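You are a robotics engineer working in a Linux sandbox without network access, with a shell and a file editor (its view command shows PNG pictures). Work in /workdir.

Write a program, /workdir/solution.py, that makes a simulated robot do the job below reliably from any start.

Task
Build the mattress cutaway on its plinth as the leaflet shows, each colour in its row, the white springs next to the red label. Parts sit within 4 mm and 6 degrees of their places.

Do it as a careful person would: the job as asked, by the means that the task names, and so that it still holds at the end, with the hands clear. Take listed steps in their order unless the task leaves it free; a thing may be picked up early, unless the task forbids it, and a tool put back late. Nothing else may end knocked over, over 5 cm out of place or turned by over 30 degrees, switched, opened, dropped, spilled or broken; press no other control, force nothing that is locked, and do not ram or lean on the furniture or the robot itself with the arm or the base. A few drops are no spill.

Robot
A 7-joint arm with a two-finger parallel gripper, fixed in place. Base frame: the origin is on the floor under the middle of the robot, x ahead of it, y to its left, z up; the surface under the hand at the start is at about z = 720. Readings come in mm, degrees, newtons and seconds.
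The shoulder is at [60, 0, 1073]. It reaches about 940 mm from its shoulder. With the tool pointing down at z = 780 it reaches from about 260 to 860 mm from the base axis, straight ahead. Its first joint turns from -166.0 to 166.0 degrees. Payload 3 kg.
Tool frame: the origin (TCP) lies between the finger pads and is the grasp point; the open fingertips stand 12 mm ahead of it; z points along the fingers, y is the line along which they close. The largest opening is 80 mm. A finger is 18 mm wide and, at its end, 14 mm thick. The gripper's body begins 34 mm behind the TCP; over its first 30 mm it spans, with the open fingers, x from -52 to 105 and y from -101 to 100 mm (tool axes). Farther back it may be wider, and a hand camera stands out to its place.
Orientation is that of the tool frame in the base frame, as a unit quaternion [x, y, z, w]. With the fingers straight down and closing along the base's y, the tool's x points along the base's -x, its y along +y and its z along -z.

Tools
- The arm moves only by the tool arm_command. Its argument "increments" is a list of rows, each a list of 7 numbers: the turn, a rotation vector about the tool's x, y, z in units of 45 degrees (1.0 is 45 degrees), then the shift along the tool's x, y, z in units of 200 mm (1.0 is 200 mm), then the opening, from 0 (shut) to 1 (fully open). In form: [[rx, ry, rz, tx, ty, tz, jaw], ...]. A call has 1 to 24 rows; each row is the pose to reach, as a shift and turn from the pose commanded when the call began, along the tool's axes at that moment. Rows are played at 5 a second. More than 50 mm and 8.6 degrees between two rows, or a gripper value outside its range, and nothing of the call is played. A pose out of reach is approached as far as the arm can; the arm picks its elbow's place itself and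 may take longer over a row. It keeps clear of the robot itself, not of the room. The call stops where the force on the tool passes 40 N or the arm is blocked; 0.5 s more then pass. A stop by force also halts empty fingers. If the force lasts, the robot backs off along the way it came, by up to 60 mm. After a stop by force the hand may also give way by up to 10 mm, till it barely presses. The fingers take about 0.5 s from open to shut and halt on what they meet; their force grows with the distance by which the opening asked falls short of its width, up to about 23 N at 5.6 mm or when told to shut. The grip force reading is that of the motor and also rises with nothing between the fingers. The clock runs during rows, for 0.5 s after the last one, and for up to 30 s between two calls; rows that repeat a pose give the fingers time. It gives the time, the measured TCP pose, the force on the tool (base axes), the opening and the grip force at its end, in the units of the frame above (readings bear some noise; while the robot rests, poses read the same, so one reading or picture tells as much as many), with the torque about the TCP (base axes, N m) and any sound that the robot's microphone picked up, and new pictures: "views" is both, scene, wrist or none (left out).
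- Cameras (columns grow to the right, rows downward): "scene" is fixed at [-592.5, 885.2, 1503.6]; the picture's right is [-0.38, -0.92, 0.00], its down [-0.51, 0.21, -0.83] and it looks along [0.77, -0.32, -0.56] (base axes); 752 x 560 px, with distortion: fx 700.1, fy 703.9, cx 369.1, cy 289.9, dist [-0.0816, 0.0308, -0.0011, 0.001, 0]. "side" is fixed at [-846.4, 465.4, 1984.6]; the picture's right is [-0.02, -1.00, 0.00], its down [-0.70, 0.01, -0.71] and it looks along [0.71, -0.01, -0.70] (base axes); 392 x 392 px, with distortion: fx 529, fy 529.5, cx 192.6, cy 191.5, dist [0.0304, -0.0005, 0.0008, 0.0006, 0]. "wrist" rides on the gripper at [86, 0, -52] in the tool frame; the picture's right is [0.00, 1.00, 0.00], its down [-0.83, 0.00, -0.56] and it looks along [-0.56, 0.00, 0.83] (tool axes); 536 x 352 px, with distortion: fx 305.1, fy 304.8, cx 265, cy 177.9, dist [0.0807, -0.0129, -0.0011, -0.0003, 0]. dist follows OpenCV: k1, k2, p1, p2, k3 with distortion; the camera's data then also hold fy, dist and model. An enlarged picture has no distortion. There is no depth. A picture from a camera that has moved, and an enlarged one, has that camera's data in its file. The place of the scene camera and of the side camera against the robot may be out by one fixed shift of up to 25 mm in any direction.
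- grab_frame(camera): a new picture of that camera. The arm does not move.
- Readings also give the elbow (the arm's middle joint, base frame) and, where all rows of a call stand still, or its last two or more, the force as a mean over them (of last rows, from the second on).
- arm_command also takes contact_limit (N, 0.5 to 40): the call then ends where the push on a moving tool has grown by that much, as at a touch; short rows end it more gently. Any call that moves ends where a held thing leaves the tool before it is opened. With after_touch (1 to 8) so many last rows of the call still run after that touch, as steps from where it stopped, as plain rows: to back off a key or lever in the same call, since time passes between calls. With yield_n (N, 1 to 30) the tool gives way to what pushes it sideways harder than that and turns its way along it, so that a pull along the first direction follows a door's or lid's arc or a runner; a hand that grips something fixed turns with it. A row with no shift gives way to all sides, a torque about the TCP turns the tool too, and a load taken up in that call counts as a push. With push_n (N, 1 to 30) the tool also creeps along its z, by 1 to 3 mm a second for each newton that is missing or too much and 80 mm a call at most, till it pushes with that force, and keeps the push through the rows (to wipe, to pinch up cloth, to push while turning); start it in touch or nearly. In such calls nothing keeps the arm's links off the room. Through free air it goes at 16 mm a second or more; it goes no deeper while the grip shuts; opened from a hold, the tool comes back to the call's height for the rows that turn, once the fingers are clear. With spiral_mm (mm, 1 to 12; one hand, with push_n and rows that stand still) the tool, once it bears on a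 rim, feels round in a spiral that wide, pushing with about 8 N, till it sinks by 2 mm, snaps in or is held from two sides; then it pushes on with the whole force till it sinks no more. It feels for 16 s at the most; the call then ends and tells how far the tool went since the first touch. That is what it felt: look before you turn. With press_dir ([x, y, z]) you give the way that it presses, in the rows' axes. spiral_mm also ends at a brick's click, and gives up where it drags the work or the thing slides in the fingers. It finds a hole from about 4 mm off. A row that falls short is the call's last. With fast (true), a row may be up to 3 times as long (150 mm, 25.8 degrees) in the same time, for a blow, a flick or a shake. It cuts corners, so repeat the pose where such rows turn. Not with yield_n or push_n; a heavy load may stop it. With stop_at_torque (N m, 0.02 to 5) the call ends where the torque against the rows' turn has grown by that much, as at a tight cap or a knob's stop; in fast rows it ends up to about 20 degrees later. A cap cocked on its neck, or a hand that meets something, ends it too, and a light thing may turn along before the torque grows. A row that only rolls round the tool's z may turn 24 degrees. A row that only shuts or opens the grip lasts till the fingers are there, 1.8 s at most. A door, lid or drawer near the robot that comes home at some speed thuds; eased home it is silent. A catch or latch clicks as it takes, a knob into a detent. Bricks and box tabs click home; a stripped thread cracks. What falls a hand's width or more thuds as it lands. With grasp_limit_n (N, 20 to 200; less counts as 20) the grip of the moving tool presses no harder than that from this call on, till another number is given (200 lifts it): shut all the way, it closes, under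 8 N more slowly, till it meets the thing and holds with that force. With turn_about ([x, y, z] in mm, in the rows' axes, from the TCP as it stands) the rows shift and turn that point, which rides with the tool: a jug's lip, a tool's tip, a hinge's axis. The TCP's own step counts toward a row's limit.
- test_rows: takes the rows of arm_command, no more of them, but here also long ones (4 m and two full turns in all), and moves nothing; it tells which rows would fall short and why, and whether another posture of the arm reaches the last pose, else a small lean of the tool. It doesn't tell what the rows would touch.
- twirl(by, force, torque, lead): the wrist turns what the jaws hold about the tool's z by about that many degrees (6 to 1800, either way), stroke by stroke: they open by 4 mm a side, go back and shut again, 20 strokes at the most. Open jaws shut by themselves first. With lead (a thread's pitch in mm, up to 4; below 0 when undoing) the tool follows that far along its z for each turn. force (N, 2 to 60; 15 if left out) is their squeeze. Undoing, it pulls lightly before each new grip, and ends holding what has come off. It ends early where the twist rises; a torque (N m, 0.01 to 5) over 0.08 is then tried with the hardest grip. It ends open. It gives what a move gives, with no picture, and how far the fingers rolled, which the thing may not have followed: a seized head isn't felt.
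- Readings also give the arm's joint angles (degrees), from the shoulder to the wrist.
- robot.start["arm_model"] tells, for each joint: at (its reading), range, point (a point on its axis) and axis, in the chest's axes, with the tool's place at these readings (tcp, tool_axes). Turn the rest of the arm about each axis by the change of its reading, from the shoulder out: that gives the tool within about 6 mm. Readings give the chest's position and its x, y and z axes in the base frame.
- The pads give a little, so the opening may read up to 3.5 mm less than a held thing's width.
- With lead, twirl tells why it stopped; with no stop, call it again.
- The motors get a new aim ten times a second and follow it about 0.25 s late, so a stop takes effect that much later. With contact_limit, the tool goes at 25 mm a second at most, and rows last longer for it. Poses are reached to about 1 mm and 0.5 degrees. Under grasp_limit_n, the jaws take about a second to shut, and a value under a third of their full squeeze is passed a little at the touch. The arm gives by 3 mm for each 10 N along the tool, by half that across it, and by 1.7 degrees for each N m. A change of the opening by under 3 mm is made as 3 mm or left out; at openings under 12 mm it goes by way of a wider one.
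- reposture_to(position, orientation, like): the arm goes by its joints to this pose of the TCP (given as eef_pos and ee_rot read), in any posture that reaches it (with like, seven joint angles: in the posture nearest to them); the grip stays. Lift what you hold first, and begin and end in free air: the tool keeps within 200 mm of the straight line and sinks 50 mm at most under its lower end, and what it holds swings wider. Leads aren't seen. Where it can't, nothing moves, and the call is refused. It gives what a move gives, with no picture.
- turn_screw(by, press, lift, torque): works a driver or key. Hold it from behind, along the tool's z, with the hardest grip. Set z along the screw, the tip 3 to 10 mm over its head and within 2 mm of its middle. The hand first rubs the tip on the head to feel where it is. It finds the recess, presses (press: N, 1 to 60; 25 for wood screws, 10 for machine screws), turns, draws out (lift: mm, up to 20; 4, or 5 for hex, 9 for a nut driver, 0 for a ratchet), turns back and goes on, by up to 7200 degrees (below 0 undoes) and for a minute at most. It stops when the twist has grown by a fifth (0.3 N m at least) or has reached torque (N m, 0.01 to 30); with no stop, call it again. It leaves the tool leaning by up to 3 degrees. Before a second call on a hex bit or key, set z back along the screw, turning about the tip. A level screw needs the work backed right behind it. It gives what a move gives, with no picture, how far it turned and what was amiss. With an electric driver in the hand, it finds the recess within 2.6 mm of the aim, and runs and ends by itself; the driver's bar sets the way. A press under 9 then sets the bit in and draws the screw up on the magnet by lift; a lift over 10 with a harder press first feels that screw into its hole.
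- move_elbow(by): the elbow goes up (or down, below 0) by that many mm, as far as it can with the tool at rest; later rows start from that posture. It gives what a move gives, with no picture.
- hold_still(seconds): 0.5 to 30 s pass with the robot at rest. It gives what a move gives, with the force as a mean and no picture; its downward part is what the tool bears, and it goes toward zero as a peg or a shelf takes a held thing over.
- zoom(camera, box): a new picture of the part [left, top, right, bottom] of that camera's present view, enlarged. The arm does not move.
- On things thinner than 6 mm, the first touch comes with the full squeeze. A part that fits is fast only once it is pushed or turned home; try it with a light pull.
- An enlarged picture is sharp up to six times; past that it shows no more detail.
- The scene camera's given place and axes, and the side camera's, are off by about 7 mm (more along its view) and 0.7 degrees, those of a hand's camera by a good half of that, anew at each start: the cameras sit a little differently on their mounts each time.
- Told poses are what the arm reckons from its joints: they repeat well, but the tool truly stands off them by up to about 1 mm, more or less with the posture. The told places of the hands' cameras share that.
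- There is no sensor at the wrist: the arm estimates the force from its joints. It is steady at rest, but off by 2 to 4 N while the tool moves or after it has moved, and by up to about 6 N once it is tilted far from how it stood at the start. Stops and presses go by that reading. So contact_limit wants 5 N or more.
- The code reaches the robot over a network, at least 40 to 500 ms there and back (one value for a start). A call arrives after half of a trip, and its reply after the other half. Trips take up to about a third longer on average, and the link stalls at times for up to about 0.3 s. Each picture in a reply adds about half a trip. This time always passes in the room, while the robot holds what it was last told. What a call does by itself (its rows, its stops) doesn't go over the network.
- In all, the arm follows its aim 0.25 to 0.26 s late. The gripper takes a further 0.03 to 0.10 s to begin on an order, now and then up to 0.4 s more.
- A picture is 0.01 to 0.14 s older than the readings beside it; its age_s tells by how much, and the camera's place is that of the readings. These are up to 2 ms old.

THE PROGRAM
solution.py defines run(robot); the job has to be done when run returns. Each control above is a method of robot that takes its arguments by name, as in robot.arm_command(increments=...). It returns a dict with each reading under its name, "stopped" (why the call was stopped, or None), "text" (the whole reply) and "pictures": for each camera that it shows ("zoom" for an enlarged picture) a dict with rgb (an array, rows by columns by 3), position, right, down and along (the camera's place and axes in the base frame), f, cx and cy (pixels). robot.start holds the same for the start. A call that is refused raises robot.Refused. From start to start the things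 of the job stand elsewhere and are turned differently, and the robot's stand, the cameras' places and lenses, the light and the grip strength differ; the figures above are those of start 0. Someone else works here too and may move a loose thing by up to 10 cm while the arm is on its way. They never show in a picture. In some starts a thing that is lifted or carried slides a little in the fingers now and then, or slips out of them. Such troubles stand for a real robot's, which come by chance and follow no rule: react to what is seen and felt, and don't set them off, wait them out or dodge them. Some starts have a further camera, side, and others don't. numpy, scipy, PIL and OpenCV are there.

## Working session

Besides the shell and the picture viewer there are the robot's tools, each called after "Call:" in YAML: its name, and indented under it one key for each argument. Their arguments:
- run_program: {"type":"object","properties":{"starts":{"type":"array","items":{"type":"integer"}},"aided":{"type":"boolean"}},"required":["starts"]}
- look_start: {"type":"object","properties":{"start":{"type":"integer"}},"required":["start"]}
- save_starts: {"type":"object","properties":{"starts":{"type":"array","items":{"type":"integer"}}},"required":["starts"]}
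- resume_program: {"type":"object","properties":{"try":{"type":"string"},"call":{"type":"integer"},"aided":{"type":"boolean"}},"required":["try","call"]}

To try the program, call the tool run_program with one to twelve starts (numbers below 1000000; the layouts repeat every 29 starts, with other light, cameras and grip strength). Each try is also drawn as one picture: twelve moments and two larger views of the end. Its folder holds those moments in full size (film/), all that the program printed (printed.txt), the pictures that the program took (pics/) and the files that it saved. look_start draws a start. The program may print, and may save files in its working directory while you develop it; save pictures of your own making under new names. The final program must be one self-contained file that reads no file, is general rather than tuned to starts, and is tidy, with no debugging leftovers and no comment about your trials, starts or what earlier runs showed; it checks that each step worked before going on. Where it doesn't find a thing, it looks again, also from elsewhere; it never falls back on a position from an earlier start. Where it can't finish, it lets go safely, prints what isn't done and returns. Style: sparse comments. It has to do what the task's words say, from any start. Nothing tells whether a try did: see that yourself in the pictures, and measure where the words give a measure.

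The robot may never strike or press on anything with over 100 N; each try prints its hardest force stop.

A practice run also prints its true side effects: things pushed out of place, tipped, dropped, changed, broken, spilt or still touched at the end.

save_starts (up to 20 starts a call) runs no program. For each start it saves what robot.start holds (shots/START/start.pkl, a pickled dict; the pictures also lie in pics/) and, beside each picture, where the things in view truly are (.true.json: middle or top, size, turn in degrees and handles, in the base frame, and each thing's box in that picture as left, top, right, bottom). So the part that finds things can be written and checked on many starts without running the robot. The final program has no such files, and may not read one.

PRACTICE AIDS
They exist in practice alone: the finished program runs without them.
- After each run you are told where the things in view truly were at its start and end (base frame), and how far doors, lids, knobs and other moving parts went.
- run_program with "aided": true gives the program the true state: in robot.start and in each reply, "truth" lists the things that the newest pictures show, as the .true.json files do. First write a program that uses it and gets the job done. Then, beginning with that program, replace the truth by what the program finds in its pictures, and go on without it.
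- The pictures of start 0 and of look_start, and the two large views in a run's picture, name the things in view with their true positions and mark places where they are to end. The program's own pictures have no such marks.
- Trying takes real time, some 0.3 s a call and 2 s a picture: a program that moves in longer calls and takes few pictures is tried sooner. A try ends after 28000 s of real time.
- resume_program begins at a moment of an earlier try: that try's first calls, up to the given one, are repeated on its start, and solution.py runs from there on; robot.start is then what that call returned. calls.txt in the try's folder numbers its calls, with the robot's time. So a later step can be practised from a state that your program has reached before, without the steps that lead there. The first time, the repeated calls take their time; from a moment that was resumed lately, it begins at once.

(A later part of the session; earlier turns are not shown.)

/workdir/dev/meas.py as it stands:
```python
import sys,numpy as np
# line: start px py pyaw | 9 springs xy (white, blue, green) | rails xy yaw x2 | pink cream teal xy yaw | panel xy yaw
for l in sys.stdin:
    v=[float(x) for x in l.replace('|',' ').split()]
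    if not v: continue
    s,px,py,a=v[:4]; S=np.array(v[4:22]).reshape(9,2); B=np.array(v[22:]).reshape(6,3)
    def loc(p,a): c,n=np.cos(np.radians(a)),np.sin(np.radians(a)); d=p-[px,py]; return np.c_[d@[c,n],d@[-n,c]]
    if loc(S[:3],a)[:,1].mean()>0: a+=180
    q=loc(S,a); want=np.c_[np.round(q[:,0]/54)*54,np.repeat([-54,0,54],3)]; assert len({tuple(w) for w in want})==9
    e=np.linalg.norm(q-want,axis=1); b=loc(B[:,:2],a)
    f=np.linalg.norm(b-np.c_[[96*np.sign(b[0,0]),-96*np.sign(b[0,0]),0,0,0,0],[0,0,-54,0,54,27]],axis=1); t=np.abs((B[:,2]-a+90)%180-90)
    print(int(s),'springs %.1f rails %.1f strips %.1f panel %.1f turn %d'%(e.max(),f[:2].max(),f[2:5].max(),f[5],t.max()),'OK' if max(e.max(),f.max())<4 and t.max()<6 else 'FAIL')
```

Call:
run_program:
  starts: [321,322,323,324,325,326,327,328,329,330,331,332]

```text
start 321: the program ran to its end; ended at 871 s after 385 calls; force stops 2, the hardest at 40 N; side effects: none; picture: runs/039_start321/film.png
truly, at the start (base frame, mm): sample plinth middle [382.0, 255.0, 736.0], turned 140.0 degrees; pocket spring middle [128.0, 518.0, 762.0], turned -128.0 degrees; pocket spring middle [19.0, 519.0, 762.0], turned 164.0 degrees; pocket spring middle [399.0, 472.0, 762.0], turned -102.0 degrees; pocket spring middle [212.0, 335.0, 762.0], turned -126.0 degrees; pocket spring middle [261.0, 707.0, 762.0], turned 28.0 degrees; pocket spring middle [237.0, 420.0, 762.0], turned -69.0 degrees; pocket spring middle [325.0, 567.0, 762.0], turned -111.0 degrees; pocket spring middle [71.0, 444.0, 762.0], turned 99.0 degrees; pocket spring middle [207.0, 591.0, 762.0], turned -33.0 degrees; foam edge rail middle [658.0, -79.0, 762.0], turned -44.0 degrees; foam edge rail middle [731.0,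 304.0, 762.0], turned 132.0 degrees; foam strip middle [582.0, 74.0, 731.0], turned -45.0 degrees; foam strip middle [635.0, 120.0, 731.0], turned -44.0 degrees; foam strip middle [519.0, -9.0, 731.0], turned -52.0 degrees; quilted top panel middle [793.0, 202.0, 738.0], turned -151.0 degrees
truly, at the end (base frame, mm): sample plinth middle [382.0, 255.0, 736.0], turned 140.0 degrees; pocket spring middle [375.0, 331.0, 784.0], turned -78.0 degrees; pocket spring middle [417.0, 297.0, 784.0], turned 124.0 degrees; pocket spring middle [459.0, 262.0, 784.0], turned -102.0 degrees; pocket spring middle [382.0, 254.0, 784.0], turned -64.0 degrees; pocket spring middle [423.0, 221.0, 784.0], turned 10.0 degrees; pocket spring middle [341.0, 290.0, 784.0], turned 3.0 degrees; pocket spring middle [307.0, 250.0, 784.0], turned -101.0 degrees; pocket spring middle [389.0, 179.0, 784.0], turned 95.0 degrees; pocket spring middle [348.0, 215.0, 784.0], turned -41.0 degrees; foam edge rail middle [456.0, 194.0, 784.0], turned -40.0 degrees; foam edge rail middle [309.0, 316.0, 784.0], turned 140.0 degrees; foam strip middle [417.0, 297.0, 838.0], turned -40.0 degrees; foam strip middle [382.0, 255.0, 838.0], turned -40.0 degrees; foam strip middle [347.0, 214.0, 838.0], turned -40.0 degrees; quilted top panel middle [365.0, 234.0, 867.0], turned -40.0 degrees
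Trying again: stopped in row 6: the held thing left the tool; the commanded pose is now the measured one.
Trying again: stopped in row 4: the held thing left the tool; the commanded pose is now the measured one.
The cutaway is built.

start 322: the program ran to its end; ended at 835 s after 363 calls; force stops 2, the hardest at 40 N; side effects: none; picture: runs/039_start322/film.png
truly, at the start (base frame, mm): sample plinth middle [453.0, 297.0, 736.0], turned 29.0 degrees; pocket spring middle [415.0, 606.0, 762.0], turned -11.0 degrees; pocket spring middle [338.0, 669.0, 762.0], turned -22.0 degrees; pocket spring middle [555.0, 514.0, 762.0], turned 1.0 degrees; pocket spring middle [321.0, 490.0, 762.0], turned 124.0 degrees; pocket spring middle [488.0, 603.0, 762.0], turned -106.0 degrees; pocket spring middle [473.0, 518.0, 762.0], turned 135.0 degrees; pocket spring middle [575.0, 616.0, 762.0], turned 70.0 degrees; pocket spring middle [313.0, 590.0, 762.0], turned 22.0 degrees; pocket spring middle [436.0, 699.0, 762.0], turned 68.0 degrees; foam edge rail middle [454.0, -216.0, 762.0], turned 31.0 degrees; foam edge rail middle [615.0, -225.0, 762.0], turned 97.0 degrees; foam strip middle [390.0, 27.0, 731.0], turned -89.0 degrees; foam strip middle [505.0, 21.0, 731.0], turned -75.0 degrees; foam strip middle [311.0, -18.0, 731.0], turned -90.0 degrees; quilted top panel middle [694.0, -51.0, 738.0], turned -108.0 degrees
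truly, at the end (base frame, mm): sample plinth middle [453.0, 297.0, 736.0], turned 28.0 degrees; pocket spring middle [526.0, 277.0, 784.0], turned -45.0 degrees; pocket spring middle [431.0, 224.0, 784.0], turned -144.0 degrees; pocket spring middle [479.0, 250.0, 784.0], turned -98.0 degrees; pocket spring middle [406.0, 273.0, 784.0], turned 12.0 degrees; pocket spring middle [453.0, 297.0, 784.0], turned 113.0 degrees; pocket spring middle [501.0, 324.0, 784.0], turned 133.0 degrees; pocket spring middle [427.0, 345.0, 784.0], turned 20.0 degrees; pocket spring middle [380.0, 319.0, 784.0], turned -44.0 degrees; pocket spring middle [474.0, 370.0, 784.0], turned 55.0 degrees; foam edge rail middle [538.0, 344.0, 785.0], turned -151.0 degrees; foam edge rail middle [368.0, 252.0, 785.0], turned -152.0 degrees; foam strip middle [478.0, 250.0, 838.0], turned -152.0 degrees; foam strip middle [452.0, 297.0, 838.0], turned -151.0 degrees; foam strip middle [426.0, 345.0, 838.0], turned -151.0 degrees; quilted top panel middle [440.0, 321.0, 868.0], turned -151.0 degrees
Trying again: the fingers did not close on the teal part.
The cutaway is built.

start 323: the program ran to its end; ended at 854 s after 366 calls; force stops 0; side effects: none; picture: runs/039_start323/film.png
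truly, at the start (base frame, mm): sample plinth middle [393.0, 412.0, 736.0], turned 131.0 degrees; pocket spring middle [146.0, 568.0, 762.0], turned -81.0 degrees; pocket spring middle [-17.0, 557.0, 762.0], turned 9.0 degrees; pocket spring middle [274.0, 570.0, 762.0], turned 47.0 degrees; pocket spring middle [135.0, 385.0, 762.0], turned 180.0 degrees; pocket spring middle [229.0, 766.0, 762.0], turned 175.0 degrees; pocket spring middle [187.0, 473.0, 762.0], turned 171.0 degrees; pocket spring middle [229.0, 637.0, 762.0], turned -115.0 degrees; pocket spring middle [83.0, 463.0, 762.0], turned 71.0 degrees; pocket spring middle [88.0, 625.0, 762.0], turned -29.0 degrees; foam edge rail middle [625.0, -26.0, 762.0], turned 66.0 degrees; foam edge rail middle [720.0, 135.0, 762.0], turned -43.0 degrees; foam strip middle [509.0, 162.0, 731.0], turned -45.0 degrees; foam strip middle [785.0, 119.0, 731.0], turned -136.0 degrees; foam strip middle [409.0, 96.0, 731.0], turned -42.0 degrees; quilted top panel middle [653.0, 280.0, 738.0], turned -7.0 degrees
truly, at the end (base frame, mm): sample plinth middle [393.0, 412.0, 736.0], turned 131.0 degrees; pocket spring middle [398.0, 488.0, 784.0], turned -34.0 degrees; pocket spring middle [470.0, 406.0, 784.0], turned -41.0 degrees; pocket spring middle [434.0, 447.0, 784.0], turned 107.0 degrees; pocket spring middle [428.0, 373.0, 784.0], turned 150.0 degrees; pocket spring middle [394.0, 413.0, 784.0], turned 135.0 degrees; pocket spring middle [358.0, 453.0, 784.0], turned -140.0 degrees; pocket spring middle [318.0, 418.0, 784.0], turned -123.0 degrees; pocket spring middle [352.0, 378.0, 784.0], turned 52.0 degrees; pocket spring middle [387.0, 337.0, 784.0], turned -39.0 degrees; foam edge rail middle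 [331.0, 486.0, 784.0], turned 131.0 degrees; foam edge rail middle [456.0, 339.0, 784.0], turned -49.0 degrees; foam strip middle [435.0, 448.0, 838.0], turned -49.0 degrees; foam strip middle [392.0, 414.0, 838.0], turned -49.0 degrees; foam strip middle [353.0, 378.0, 838.0], turned -49.0 degrees; quilted top panel middle [374.0, 395.0, 867.0], turned 131.0 degrees
The cutaway is built.

start 324: the program ran to its end; ended at 768 s after 312 calls; force stops 0; side effects: none; picture: runs/039_start324/film.png
truly, at the start (base frame, mm): sample plinth middle [490.0, 299.0, 736.0], turned -156.0 degrees; pocket spring middle [249.0, 503.0, 762.0], turned -81.0 degrees; pocket spring middle [141.0, 525.0, 762.0], turned 66.0 degrees; pocket spring middle [453.0, 510.0, 762.0], turned -141.0 degrees; pocket spring middle [257.0, 325.0, 762.0], turned 136.0 degrees; pocket spring middle [291.0, 669.0, 762.0], turned -8.0 degrees; pocket spring middle [298.0, 416.0, 762.0], turned -21.0 degrees; pocket spring middle [345.0, 575.0, 762.0], turned -157.0 degrees; pocket spring middle [199.0, 433.0, 762.0], turned 107.0 degrees; pocket spring middle [201.0, 595.0, 762.0], turned -68.0 degrees; foam edge rail middle [763.0, -85.0, 762.0], turned -81.0 degrees; foam edge rail middle [914.0, 97.0, 762.0], turned -54.0 degrees; foam strip middle [643.0, 65.0, 731.0], turned -66.0 degrees; foam strip middle [739.0, 136.0, 731.0], turned -41.0 degrees; foam strip middle [564.0, -11.0, 731.0], turned -47.0 degrees; quilted top panel middle [875.0, 239.0, 738.0], turned -145.0 degrees
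truly, at the end (base frame, mm): sample plinth middle [490.0, 299.0, 736.0], turned -156.0 degrees; pocket spring middle [518.0, 371.0, 784.0], turned -34.0 degrees; pocket spring middle [419.0, 328.0, 784.0], turned 1.0 degrees; pocket spring middle [469.0, 350.0, 784.0], turned -170.0 degrees; pocket spring middle [491.0, 299.0, 784.0], turned -177.0 degrees; pocket spring middle [442.0, 278.0, 784.0], turned -66.0 degrees; pocket spring middle [541.0, 321.0, 784.0], turned -139.0 degrees; pocket spring middle [464.0, 229.0, 784.0], turned 132.0 degrees; pocket spring middle [562.0, 273.0, 784.0], turned 36.0 degrees; pocket spring middle [513.0, 251.0, 784.0], turned -142.0 degrees; foam edge rail middle [579.0, 338.0, 784.0], turned 24.0 degrees; foam edge rail middle [404.0, 260.0, 784.0], turned 24.0 degrees; foam strip middle [469.0, 349.0, 838.0], turned -156.0 degrees; foam strip middle [492.0, 299.0, 838.0], turned -156.0 degrees; foam strip middle [514.0, 251.0, 838.0], turned -156.0 degrees; quilted top panel middle [501.0, 275.0, 867.0], turned -156.0 degrees
The cutaway is built.

start 325: the program ran to its end; ended at 816 s after 337 calls; force stops 0; side effects: none; picture: runs/039_start325/film.png
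truly, at the start (base frame, mm): sample plinth middle [332.0, 369.0, 736.0], turned -138.0 degrees; pocket spring middle [112.0, 640.0, 762.0], turned -38.0 degrees; pocket spring middle [44.0, 605.0, 762.0], turned 34.0 degrees; pocket spring middle [277.0, 551.0, 762.0], turned -83.0 degrees; pocket spring middle [92.0, 501.0, 762.0], turned 2.0 degrees; pocket spring middle [167.0, 839.0, 762.0], turned -97.0 degrees; pocket spring middle [178.0, 577.0, 762.0], turned 34.0 degrees; pocket spring middle [160.0, 707.0, 762.0], turned -103.0 degrees; pocket spring middle [-15.0, 553.0, 762.0], turned 153.0 degrees; pocket spring middle [95.0, 778.0, 762.0], turned 152.0 degrees; foam edge rail middle [605.0, 48.0, 762.0], turned 121.0 degrees; foam edge rail middle [734.0, 146.0, 762.0], turned -166.0 degrees; foam strip middle [507.0, 184.0, 731.0], turned -45.0 degrees; foam strip middle [587.0, 298.0, 731.0], turned -73.0 degrees; foam strip middle [445.0, 117.0, 731.0], turned -48.0 degrees; quilted top panel middle [686.0, 440.0, 738.0], turned -54.0 degrees
truly, at the end (base frame, mm): sample plinth middle [332.0, 369.0, 736.0], turned -138.0 degrees; pocket spring middle [295.0, 409.0, 784.0], turned -87.0 degrees; pocket spring middle [255.0, 372.0, 784.0], turned -40.0 degrees; pocket spring middle [336.0, 445.0, 784.0], turned 170.0 degrees; pocket spring middle [292.0, 331.0, 784.0], turned -56.0 degrees; pocket spring middle [332.0, 369.0, 784.0], turned -95.0 degrees; pocket spring middle [373.0, 406.0, 784.0], turned 102.0 degrees; pocket spring middle [408.0, 366.0, 784.0], turned -157.0 degrees; pocket spring middle [328.0, 293.0, 784.0], turned 45.0 degrees; pocket spring middle [368.0, 329.0, 784.0], turned 96.0 degrees; foam edge rail middle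 [403.0, 434.0, 784.0], turned -138.0 degrees; foam edge rail middle [260.0, 305.0, 784.0], turned -138.0 degrees; foam strip middle [294.0, 410.0, 838.0], turned -138.0 degrees; foam strip middle [331.0, 370.0, 838.0], turned -137.0 degrees; foam strip middle [368.0, 330.0, 838.0], turned -137.0 degrees; quilted top panel middle [349.0, 349.0, 867.0], turned -138.0 degrees
The cutaway is built.

start 326: the program ran to its end; ended at 776 s after 308 calls; force stops 0; side effects: none; picture: runs/039_start326/film.png
truly, at the start (base frame, mm): sample plinth middle [351.0, 413.0, 736.0], turned -46.0 degrees; pocket spring middle [144.0, 596.0, 762.0], turned -62.0 degrees; pocket spring middle [-13.0, 584.0, 762.0], turned 167.0 degrees; pocket spring middle [259.0, 633.0, 762.0], turned 5.0 degrees; pocket spring middle [131.0, 423.0, 762.0], turned 38.0 degrees; pocket spring middle [147.0, 775.0, 762.0], turned -176.0 degrees; pocket spring middle [188.0, 491.0, 762.0], turned -140.0 degrees; pocket spring middle [184.0, 678.0, 762.0], turned 33.0 degrees; pocket spring middle [75.0, 531.0, 762.0], turned -153.0 degrees; pocket spring middle [14.0, 674.0, 762.0], turned 137.0 degrees; foam edge rail middle [603.0, 33.0, 762.0], turned -69.0 degrees; foam edge rail middle [807.0, 205.0, 762.0], turned 1.0 degrees; foam strip middle [498.0, 202.0, 731.0], turned -45.0 degrees; foam strip middle [567.0, 262.0, 731.0], turned -33.0 degrees; foam strip middle [449.0, 122.0, 731.0], turned -39.0 degrees; quilted top panel middle [653.0, 345.0, 738.0], turned -44.0 degrees
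truly, at the end (base frame, mm): sample plinth middle [351.0, 413.0, 736.0], turned -46.0 degrees; pocket spring middle [274.0, 416.0, 784.0], turned -95.0 degrees; pocket spring middle [349.0, 336.0, 784.0], turned -162.0 degrees; pocket spring middle [312.0, 376.0, 784.0], turned -17.0 degrees; pocket spring middle [314.0, 453.0, 784.0], turned 5.0 degrees; pocket spring middle [388.0, 374.0, 784.0], turned -132.0 degrees; pocket spring middle [350.0, 414.0, 784.0], turned -171.0 degrees; pocket spring middle [352.0, 490.0, 784.0], turned 31.0 degrees; pocket spring middle [389.0, 451.0, 784.0], turned -170.0 degrees; pocket spring middle [427.0, 412.0, 784.0], turned 114.0 degrees; foam edge rail middle [285.0, 483.0, 784.0], turned -46.0 degrees; foam edge rail middle [418.0, 344.0, 784.0], turned -46.0 degrees; foam strip middle [312.0, 376.0, 838.0], turned -46.0 degrees; foam strip middle [351.0, 414.0, 838.0], turned -46.0 degrees; foam strip middle [391.0, 451.0, 838.0], turned -46.0 degrees; quilted top panel middle [371.0, 432.0, 867.0], turned -46.0 degrees
The cutaway is built.

start 327: the program ran to its end; ended at 855 s after 312 calls; force stops 0; side effects: none; picture: runs/039_start327/film.png
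truly, at the start (base frame, mm): sample plinth middle [422.0, 375.0, 736.0], turned -135.0 degrees; pocket spring middle [214.0, 586.0, 762.0], turned -53.0 degrees; pocket spring middle [71.0, 582.0, 762.0], turned -155.0 degrees; pocket spring middle [366.0, 574.0, 762.0], turned 128.0 degrees; pocket spring middle [209.0, 434.0, 762.0], turned 158.0 degrees; pocket spring middle [149.0, 739.0, 762.0], turned -145.0 degrees; pocket spring middle [307.0, 613.0, 762.0], turned -132.0 degrees; pocket spring middle [234.0, 711.0, 762.0], turned -173.0 degrees; pocket spring middle [279.0, 503.0, 762.0], turned -139.0 degrees; pocket spring middle [87.0, 677.0, 762.0], turned -161.0 degrees; foam edge rail middle [667.0, 64.0, 762.0], turned 157.0 degrees; foam edge rail middle [810.0, 132.0, 762.0], turned -167.0 degrees; foam strip middle [570.0, 208.0, 731.0], turned -48.0 degrees; foam strip middle [658.0, 290.0, 731.0], turned -61.0 degrees; foam strip middle [507.0, 141.0, 731.0], turned -40.0 degrees; quilted top panel middle [788.0, 421.0, 738.0], turned 121.0 degrees
truly, at the end (base frame, mm): sample plinth middle [422.0, 375.0, 736.0], turned -135.0 degrees; pocket spring middle [346.0, 375.0, 784.0], turned -100.0 degrees; pocket spring middle [384.0, 414.0, 784.0], turned 80.0 degrees; pocket spring middle [423.0, 451.0, 784.0], turned -154.0 degrees; pocket spring middle [383.0, 335.0, 784.0], turned 119.0 degrees; pocket spring middle [423.0, 376.0, 784.0], turned 80.0 degrees; pocket spring middle [461.0, 413.0, 784.0], turned -57.0 degrees; pocket spring middle [461.0, 337.0, 784.0], turned 146.0 degrees; pocket spring middle [498.0, 377.0, 784.0], turned 163.0 degrees; pocket spring middle [423.0, 299.0, 784.0], turned 125.0 degrees; foam edge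 rail middle [490.0, 443.0, 784.0], turned -135.0 degrees; foam edge rail middle [355.0, 308.0, 784.0], turned -134.0 degrees; foam strip middle [384.0, 414.0, 838.0], turned -134.0 degrees; foam strip middle [423.0, 374.0, 838.0], turned -134.0 degrees; foam strip middle [461.0, 338.0, 838.0], turned -135.0 degrees; quilted top panel middle [442.0, 357.0, 867.0], turned -135.0 degrees
The cutaway is built.

start 328: the program ran to its end; ended at 853 s after 372 calls; force stops 0; side effects: none; picture: runs/039_start328/film.png
truly, at the start (base frame, mm): sample plinth middle [491.0, 172.0, 736.0], turned 178.0 degrees; pocket spring middle [517.0, 547.0, 762.0], turned -87.0 degrees; pocket spring middle [372.0, 625.0, 762.0], turned 136.0 degrees; pocket spring middle [595.0, 417.0, 762.0], turned 106.0 degrees; pocket spring middle [399.0, 369.0, 762.0], turned -99.0 degrees; pocket spring middle [618.0, 611.0, 762.0], turned 84.0 degrees; pocket spring middle [515.0, 407.0, 762.0], turned -86.0 degrees; pocket spring middle [587.0, 494.0, 762.0], turned 109.0 degrees; pocket spring middle [388.0, 515.0, 762.0], turned 40.0 degrees; pocket spring middle [471.0, 668.0, 762.0], turned 67.0 degrees; foam edge rail middle [423.0, -237.0, 762.0], turned -97.0 degrees; foam edge rail middle [682.0, -183.0, 762.0], turned -110.0 degrees; foam strip middle [445.0, -59.0, 731.0], turned -90.0 degrees; foam strip middle [535.0, -68.0, 731.0], turned -101.0 degrees; foam strip middle [354.0, -58.0, 731.0], turned 98.0 degrees; quilted top panel middle [747.0, -42.0, 738.0], turned 8.0 degrees
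truly, at the end (base frame, mm): sample plinth middle [491.0, 172.0, 736.0], turned 178.0 degrees; pocket spring middle [439.0, 229.0, 784.0], turned -147.0 degrees; pocket spring middle [548.0, 223.0, 784.0], turned 164.0 degrees; pocket spring middle [494.0, 226.0, 784.0], turned 147.0 degrees; pocket spring middle [436.0, 175.0, 784.0], turned 174.0 degrees; pocket spring middle [492.0, 173.0, 784.0], turned 73.0 degrees; pocket spring middle [544.0, 169.0, 784.0], turned -16.0 degrees; pocket spring middle [544.0, 116.0, 784.0], turned 37.0 degrees; pocket spring middle [436.0, 120.0, 784.0], turned -51.0 degrees; pocket spring middle [489.0, 119.0, 784.0], turned 11.0 degrees; foam edge rail middle [588.0, 168.0, 784.0], turned -2.0 degrees; foam edge rail middle [396.0, 175.0, 784.0], turned -2.0 degrees; foam strip middle [494.0, 226.0, 838.0], turned 178.0 degrees; foam strip middle [491.0, 173.0, 838.0], turned 178.0 degrees; foam strip middle [489.0, 118.0, 838.0], turned -3.0 degrees; quilted top panel middle [491.0, 146.0, 867.0], turned -3.0 degrees
Trying again: the blue part has just been moved.
The cutaway is built.

start 329: the program ran to its end; ended at 1086 s after 427 calls; force stops 2, the hardest at 40 N; side effects: none; picture: runs/039_start329/film.png
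truly, at the start (base frame, mm): sample plinth middle [394.0, 389.0, 736.0], turned 52.0 degrees; pocket spring middle [107.0, 597.0, 762.0], turned -29.0 degrees; pocket spring middle [-21.0, 585.0, 762.0], turned -104.0 degrees; pocket spring middle [327.0, 571.0, 762.0], turned 102.0 degrees; pocket spring middle [142.0, 470.0, 762.0], turned -153.0 degrees; pocket spring middle [122.0, 759.0, 762.0], turned 119.0 degrees; pocket spring middle [213.0, 529.0, 762.0], turned -60.0 degrees; pocket spring middle [291.0, 739.0, 762.0], turned -105.0 degrees; pocket spring middle [55.0, 515.0, 762.0], turned -77.0 degrees; pocket spring middle [189.0, 654.0, 762.0], turned -111.0 degrees; foam edge rail middle [599.0, 22.0, 762.0], turned 139.0 degrees; foam edge rail middle [798.0, 158.0, 762.0], turned -74.0 degrees; foam strip middle [528.0, 161.0, 731.0], turned -44.0 degrees; foam strip middle [618.0, 229.0, 731.0], turned -33.0 degrees; foam strip middle [455.0, 103.0, 731.0], turned -48.0 degrees; quilted top panel middle [749.0, 368.0, 738.0], turned 29.0 degrees
truly, at the end (base frame, mm): sample plinth middle [394.0, 389.0, 736.0], turned 52.0 degrees; pocket spring middle [406.0, 313.0, 784.0], turned -148.0 degrees; pocket spring middle [471.0, 399.0, 784.0], turned -163.0 degrees; pocket spring middle [437.0, 356.0, 784.0], turned 106.0 degrees; pocket spring middle [395.0, 389.0, 784.0], turned 177.0 degrees; pocket spring middle [361.0, 345.0, 784.0], turned -177.0 degrees; pocket spring middle [427.0, 435.0, 784.0], turned -95.0 degrees; pocket spring middle [351.0, 421.0, 784.0], turned -151.0 degrees; pocket spring middle [319.0, 378.0, 784.0], turned -142.0 degrees; pocket spring middle [384.0, 465.0, 784.0], turned -175.0 degrees; foam edge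 rail middle [334.0, 313.0, 784.0], turned -128.0 degrees; foam edge rail middle [452.0, 465.0, 784.0], turned 52.0 degrees; foam strip middle [438.0, 355.0, 838.0], turned -128.0 degrees; foam strip middle [394.0, 389.0, 838.0], turned -128.0 degrees; foam strip middle [352.0, 421.0, 838.0], turned -127.0 degrees; quilted top panel middle [372.0, 405.0, 867.0], turned 52.0 degrees
Trying again: the green part is no longer where it was.
Trying again: stopped in row 14: the held thing left the tool; the commanded pose is now the measured one.
The cutaway is built.

start 330: the program ran to its end; ended at 874 s after 324 calls; force stops 0; side effects: none; picture: runs/039_start330/film.png
truly, at the start (base frame, mm): sample plinth middle [439.0, 419.0, 736.0], turned -133.0 degrees; pocket spring middle [183.0, 628.0, 762.0], turned -132.0 degrees; pocket spring middle [5.0, 581.0, 762.0], turned -168.0 degrees; pocket spring middle [307.0, 608.0, 762.0], turned 32.0 degrees; pocket spring middle [213.0, 442.0, 762.0], turned 150.0 degrees; pocket spring middle [164.0, 792.0, 762.0], turned -20.0 degrees; pocket spring middle [260.0, 539.0, 762.0], turned -126.0 degrees; pocket spring middle [267.0, 708.0, 762.0], turned 7.0 degrees; pocket spring middle [127.0, 533.0, 762.0], turned 45.0 degrees; pocket spring middle [82.0, 651.0, 762.0], turned -20.0 degrees; foam edge rail middle [670.0, 28.0, 762.0], turned -54.0 degrees; foam edge rail middle [863.0, 201.0, 762.0], turned -31.0 degrees; foam strip middle [557.0, 198.0, 731.0], turned -41.0 degrees; foam strip middle [666.0, 236.0, 731.0], turned -32.0 degrees; foam strip middle [485.0, 140.0, 731.0], turned -48.0 degrees; quilted top panel middle [809.0, 369.0, 738.0], turned -159.0 degrees
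truly, at the end (base frame, mm): sample plinth middle [439.0, 419.0, 736.0], turned -133.0 degrees; pocket spring middle [361.0, 418.0, 784.0], turned -174.0 degrees; pocket spring middle [437.0, 496.0, 784.0], turned -120.0 degrees; pocket spring middle [398.0, 457.0, 784.0], turned 10.0 degrees; pocket spring middle [476.0, 458.0, 784.0], turned -140.0 degrees; pocket spring middle [438.0, 419.0, 784.0], turned -38.0 degrees; pocket spring middle [402.0, 380.0, 784.0], turned -156.0 degrees; pocket spring middle [515.0, 422.0, 784.0], turned -44.0 degrees; pocket spring middle [477.0, 383.0, 784.0], turned -21.0 degrees; pocket spring middle [440.0, 344.0, 784.0], turned -98.0 degrees; foam edge rail middle [504.0, 490.0, 784.0], turned 47.0 degrees; foam edge rail middle [372.0, 349.0, 784.0], turned 47.0 degrees; foam strip middle [399.0, 455.0, 838.0], turned -133.0 degrees; foam strip middle [438.0, 418.0, 838.0], turned -133.0 degrees; foam strip middle [478.0, 382.0, 838.0], turned -134.0 degrees; quilted top panel middle [458.0, 401.0, 867.0], turned -134.0 degrees
Trying again: the blue part has just been moved.
The cutaway is built.

start 331: the program ran to its end; ended at 823 s after 320 calls; force stops 0; side effects: none; picture: runs/039_start331/film.png
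truly, at the start (base frame, mm): sample plinth middle [402.0, 415.0, 736.0], turned 41.0 degrees; pocket spring middle [160.0, 624.0, 762.0], turned 148.0 degrees; pocket spring middle [6.0, 599.0, 762.0], turned -113.0 degrees; pocket spring middle [318.0, 631.0, 762.0], turned -155.0 degrees; pocket spring middle [151.0, 419.0, 762.0], turned 76.0 degrees; pocket spring middle [191.0, 694.0, 762.0], turned -144.0 degrees; pocket spring middle [238.0, 582.0, 762.0], turned -47.0 degrees; pocket spring middle [231.0, 761.0, 762.0], turned -92.0 degrees; pocket spring middle [207.0, 508.0, 762.0], turned 92.0 degrees; pocket spring middle [55.0, 523.0, 762.0], turned 112.0 degrees; foam edge rail middle [643.0, 63.0, 762.0], turned -39.0 degrees; foam edge rail middle [797.0, 209.0, 762.0], turned 140.0 degrees; foam strip middle [535.0, 173.0, 731.0], turned -42.0 degrees; foam strip middle [591.0, 225.0, 731.0], turned -45.0 degrees; foam strip middle [464.0, 118.0, 731.0], turned -43.0 degrees; quilted top panel middle [668.0, 302.0, 738.0], turned -45.0 degrees
truly, at the end (base frame, mm): sample plinth middle [402.0, 415.0, 736.0], turned 41.0 degrees; pocket spring middle [478.0, 410.0, 784.0], turned 101.0 degrees; pocket spring middle [398.0, 338.0, 784.0], turned 109.0 degrees; pocket spring middle [438.0, 373.0, 784.0], turned -148.0 degrees; pocket spring middle [443.0, 451.0, 784.0], turned 25.0 degrees; pocket spring middle [403.0, 415.0, 784.0], turned -173.0 degrees; pocket spring middle [363.0, 379.0, 784.0], turned 19.0 degrees; pocket spring middle [367.0, 455.0, 784.0], turned -137.0 degrees; pocket spring middle [408.0, 492.0, 784.0], turned 22.0 degrees; pocket spring middle [326.0, 420.0, 784.0], turned 38.0 degrees; foam edge rail middle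 [331.0, 351.0, 784.0], turned 41.0 degrees; foam edge rail middle [475.0, 477.0, 784.0], turned -139.0 degrees; foam strip middle [439.0, 374.0, 838.0], turned -139.0 degrees; foam strip middle [403.0, 415.0, 838.0], turned -139.0 degrees; foam strip middle [367.0, 456.0, 838.0], turned -139.0 degrees; quilted top panel middle [385.0, 435.0, 867.0], turned -139.0 degrees
Trying again: the white part is no longer where it was.
The cutaway is built.

start 332: the program ran to its end; ended at 994 s after 399 calls; force stops 0; side effects: none; picture: runs/039_start332/film.png
truly, at the start (base frame, mm): sample plinth middle [422.0, 319.0, 736.0], turned 33.0 degrees; pocket spring middle [162.0, 489.0, 762.0], turned 125.0 degrees; pocket spring middle [36.0, 505.0, 762.0], turned 95.0 degrees; pocket spring middle [345.0, 508.0, 762.0], turned 55.0 degrees; pocket spring middle [192.0, 376.0, 762.0], turned 179.0 degrees; pocket spring middle [268.0, 711.0, 762.0], turned 64.0 degrees; pocket spring middle [268.0, 434.0, 762.0], turned -133.0 degrees; pocket spring middle [270.0, 575.0, 762.0], turned 43.0 degrees; pocket spring middle [115.0, 434.0, 762.0], turned 37.0 degrees; pocket spring middle [138.0, 590.0, 762.0], turned 74.0 degrees; foam edge rail middle [813.0, 25.0, 762.0], turned -40.0 degrees; foam edge rail middle [746.0, 55.0, 762.0], turned -52.0 degrees; foam strip middle [569.0, 61.0, 731.0], turned -45.0 degrees; foam strip middle [626.0, 162.0, 731.0], turned -38.0 degrees; foam strip middle [525.0, 4.0, 731.0], turned -46.0 degrees; quilted top panel middle [769.0, 270.0, 738.0], turned 66.0 degrees
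truly, at the end (base frame, mm): sample plinth middle [422.0, 319.0, 736.0], turned 33.0 degrees; pocket spring middle [497.0, 304.0, 784.0], turned 82.0 degrees; pocket spring middle [407.0, 244.0, 784.0], turned -52.0 degrees; pocket spring middle [452.0, 275.0, 784.0], turned -61.0 degrees; pocket spring middle [377.0, 290.0, 784.0], turned 51.0 degrees; pocket spring middle [421.0, 318.0, 784.0], turned 62.0 degrees; pocket spring middle [468.0, 348.0, 784.0], turned -151.0 degrees; pocket spring middle [438.0, 394.0, 784.0], turned -25.0 degrees; pocket spring middle [393.0, 365.0, 784.0], turned 2.0 degrees; pocket spring middle [347.0, 335.0, 784.0], turned -1.0 degrees; foam edge rail middle [342.0, 267.0, 784.0], turned 33.0 degrees; foam edge rail middle [502.0, 373.0, 784.0], turned 33.0 degrees; foam strip middle [452.0, 274.0, 838.0], turned -147.0 degrees; foam strip middle [422.0, 318.0, 838.0], turned -146.0 degrees; foam strip middle [393.0, 364.0, 838.0], turned -146.0 degrees; quilted top panel middle [407.0, 341.0, 867.0], turned 34.0 degrees
Trying again: the blue part has just been moved.
Trying again: stopped in row 8: the held thing left the tool; the commanded pose is now the measured one.
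Trying again: stopped in row 8: the held thing left the tool; the commanded pose is now the measured one.
The cutaway is built.
```

```bash
cd /workdir/dev && python3 meas.py <<'E'
321 382 255 140 | 375 331 417 297 459 262 382 254 423 221 341 290 307 250 389 179 348 215 | 456 194 -40 309 316 140 | 417 297 -40 382 255 -40 347 214 -40 | 365 234 -40
322 453 297 28 | 526 277 431 224 479 250 406 273 453 297 501 324 427 345 380 319 474 370 | 538 344 -151 368 252 -152 | 478 250 -152 452 297 -151 426 345 -151 | 440 321 -151
323 393 412 131 | 398 488 470 406 434 447 428 373 394 413 358 453 318 418 352 378 387 337 | 331 486 131 456 339 -49 | 435 448 -49 392 414 -49 353 378 -49 | 374 395 131
324 490 299 -156 | 518 371 419 328 469 350 491 299 442 278 541 321 464 229 562 273 513 251 | 579 338 24 404 260 24 | 469 349 -156 492 299 -156 514 251 -156 | 501 275 -156
325 332 369 -138 | 295 409 255 372 336 445 292 331 332 369 373 406 408 366 328 293 368 329 | 403 434 -138 260 305 -138 | 294 410 -138 331 370 -137 368 330 -137 | 349 349 -138
326 351 413 -46 | 274 416 349 336 312 376 314 453 388 374 350 414 352 490 389 451 427 412 | 285 483 -46 418 344 -46 | 312 376 -46 351 414 -46 391 451 -46 | 371 432 -46
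327 422 375 -135 | 346 375 384 414 423 451 383 335 423 376 461 413 461 337 498 377 423 299 | 490 443 -135 355 308 -134 | 384 414 -134 423 374 -134 461 338 -135 | 442 357 -135
328 491 172 178 | 439 229 548 223 494 226 436 175 492 173 544 169 544 116 436 120 489 119 | 588 168 -2 396 175 -2 | 494 226 178 491 173 178 489 118 -3 | 491 146 -3
329 394 389 52 | 406 313 471 399 437 356 395 389 361 345 427 435 351 421 319 378 384 465 | 334 313 -128 452 465 52 | 438 355 -128 394 389 -128 352 421 -127 | 372 405 52
330 439 419 -133 | 361 418 437 496 398 457 476 458 438 419 402 380 515 422 477 383 440 344 | 504 490 47 372 349 47 | 399 455 -133 438 418 -133 478 382 -134 | 458 401 -134
331 402 415 41 | 478 410 398 338 438 373 443 451 403 415 363 379 367 455 408 492 326 420 | 331 351 41 475 477 -139 | 439 374 -139 403 415 -139 367 456 -139 | 385 435 -139
332 422 319 33 | 497 304 407 244 452 275 377 290 421 318 468 348 438 394 393 365 347 335 | 342 267 33 502 373 33 | 452 274 -147 422 318 -146 393 364 -146 | 407 341 34
E
python3 - <<'E'
import glob,cv2,numpy as np
ims=[]
for d in sorted(glob.glob('/workdir/runs/039_*')):
    fs=sorted(glob.glob(d+'/pics/*_wrist.png'))
    def sc(f):
        a=cv2.cvtColor(cv2.imread(f),cv2.COLOR_BGR2LAB).astype(int)
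        red=((a[...,1]>158)&(a[...,2]>143)).sum(); green=((a[...,1]<108)&(a[...,2]>134)&(a[...,2]<160)).sum()
        return min(red,600)*min(green,2500)
    c=fs[-34:-18]; f=max(reversed(c),key=sc)
    im=cv2.resize(cv2.imread(f),(330,217)); cv2.putText(im,d[-3:],(4,16),0,.5,(0,0,255),1); ims.append(im)
cv2.imwrite('/workdir/dev/sheet.png',np.vstack([np.hstack(ims[k:k+4]) for k in (0,4,8)]))
E
cd /workdir; md5sum solution.py runs/039_start332/solution.py runs/038_start309/solution.py; grep -n -i "open(\|truth\|pickle\|debug\|start [0-9]\|print(" solution.py; grep -c "#" solution.py
```

```text
321 springs 2.0 rails 0.9 strips 0.7 panel 0.5 turn 0 OK
322 springs 2.3 rails 1.9 strips 1.7 panel 0.4 turn 1 OK
323 springs 1.8 rails 1.8 strips 2.2 panel 1.6 turn 0 OK
324 springs 1.9 rails 1.7 strips 2.4 panel 0.7 turn 0 OK
325 springs 1.9 rails 0.8 strips 2.1 panel 1.1 turn 1 OK
326 springs 1.8 rails 1.2 strips 1.3 panel 0.6 turn 0 OK
327 springs 2.0 rails 1.2 strips 1.4 panel 1.4 turn 1 OK
328 springs 1.6 rails 1.2 strips 1.1 panel 1.4 turn 1 OK
329 springs 3.5 rails 1.2 strips 1.6 panel 1.0 turn 1 OK
330 springs 2.4 rails 1.5 strips 1.4 panel 0.9 turn 1 OK
331 springs 1.8 rails 1.8 strips 1.6 panel 0.8 turn 0 OK
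332 springs 1.4 rails 1.8 strips 1.0 panel 0.7 turn 1 OK
b9774049a0cc317581ceac87eb712320  solution.py
b9774049a0cc317581ceac87eb712320  runs/039_start332/solution.py
b9774049a0cc317581ceac87eb712320  runs/038_start309/solution.py
1465:                print(f"Trying again: {trouble}.")
1486:        print("Not done: " + ", ".join(left) + "." if left else "The cutaway is built.")
15
```

View /workdir/dev/sheet.png

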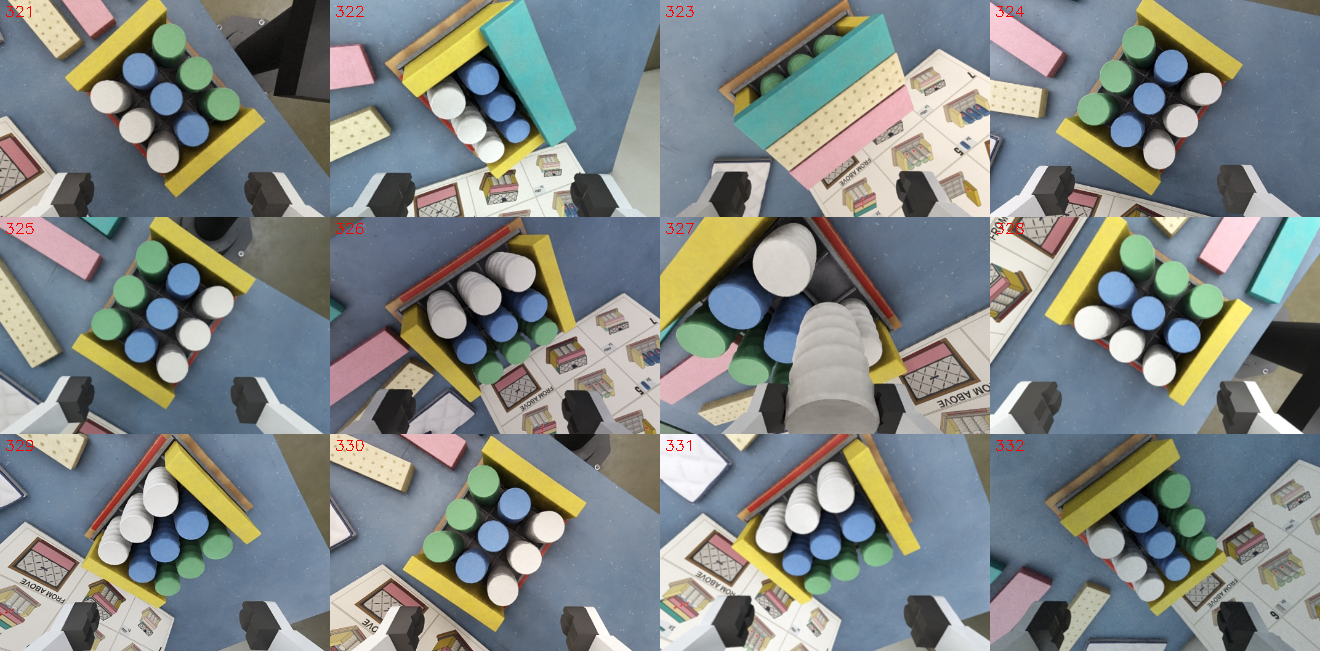

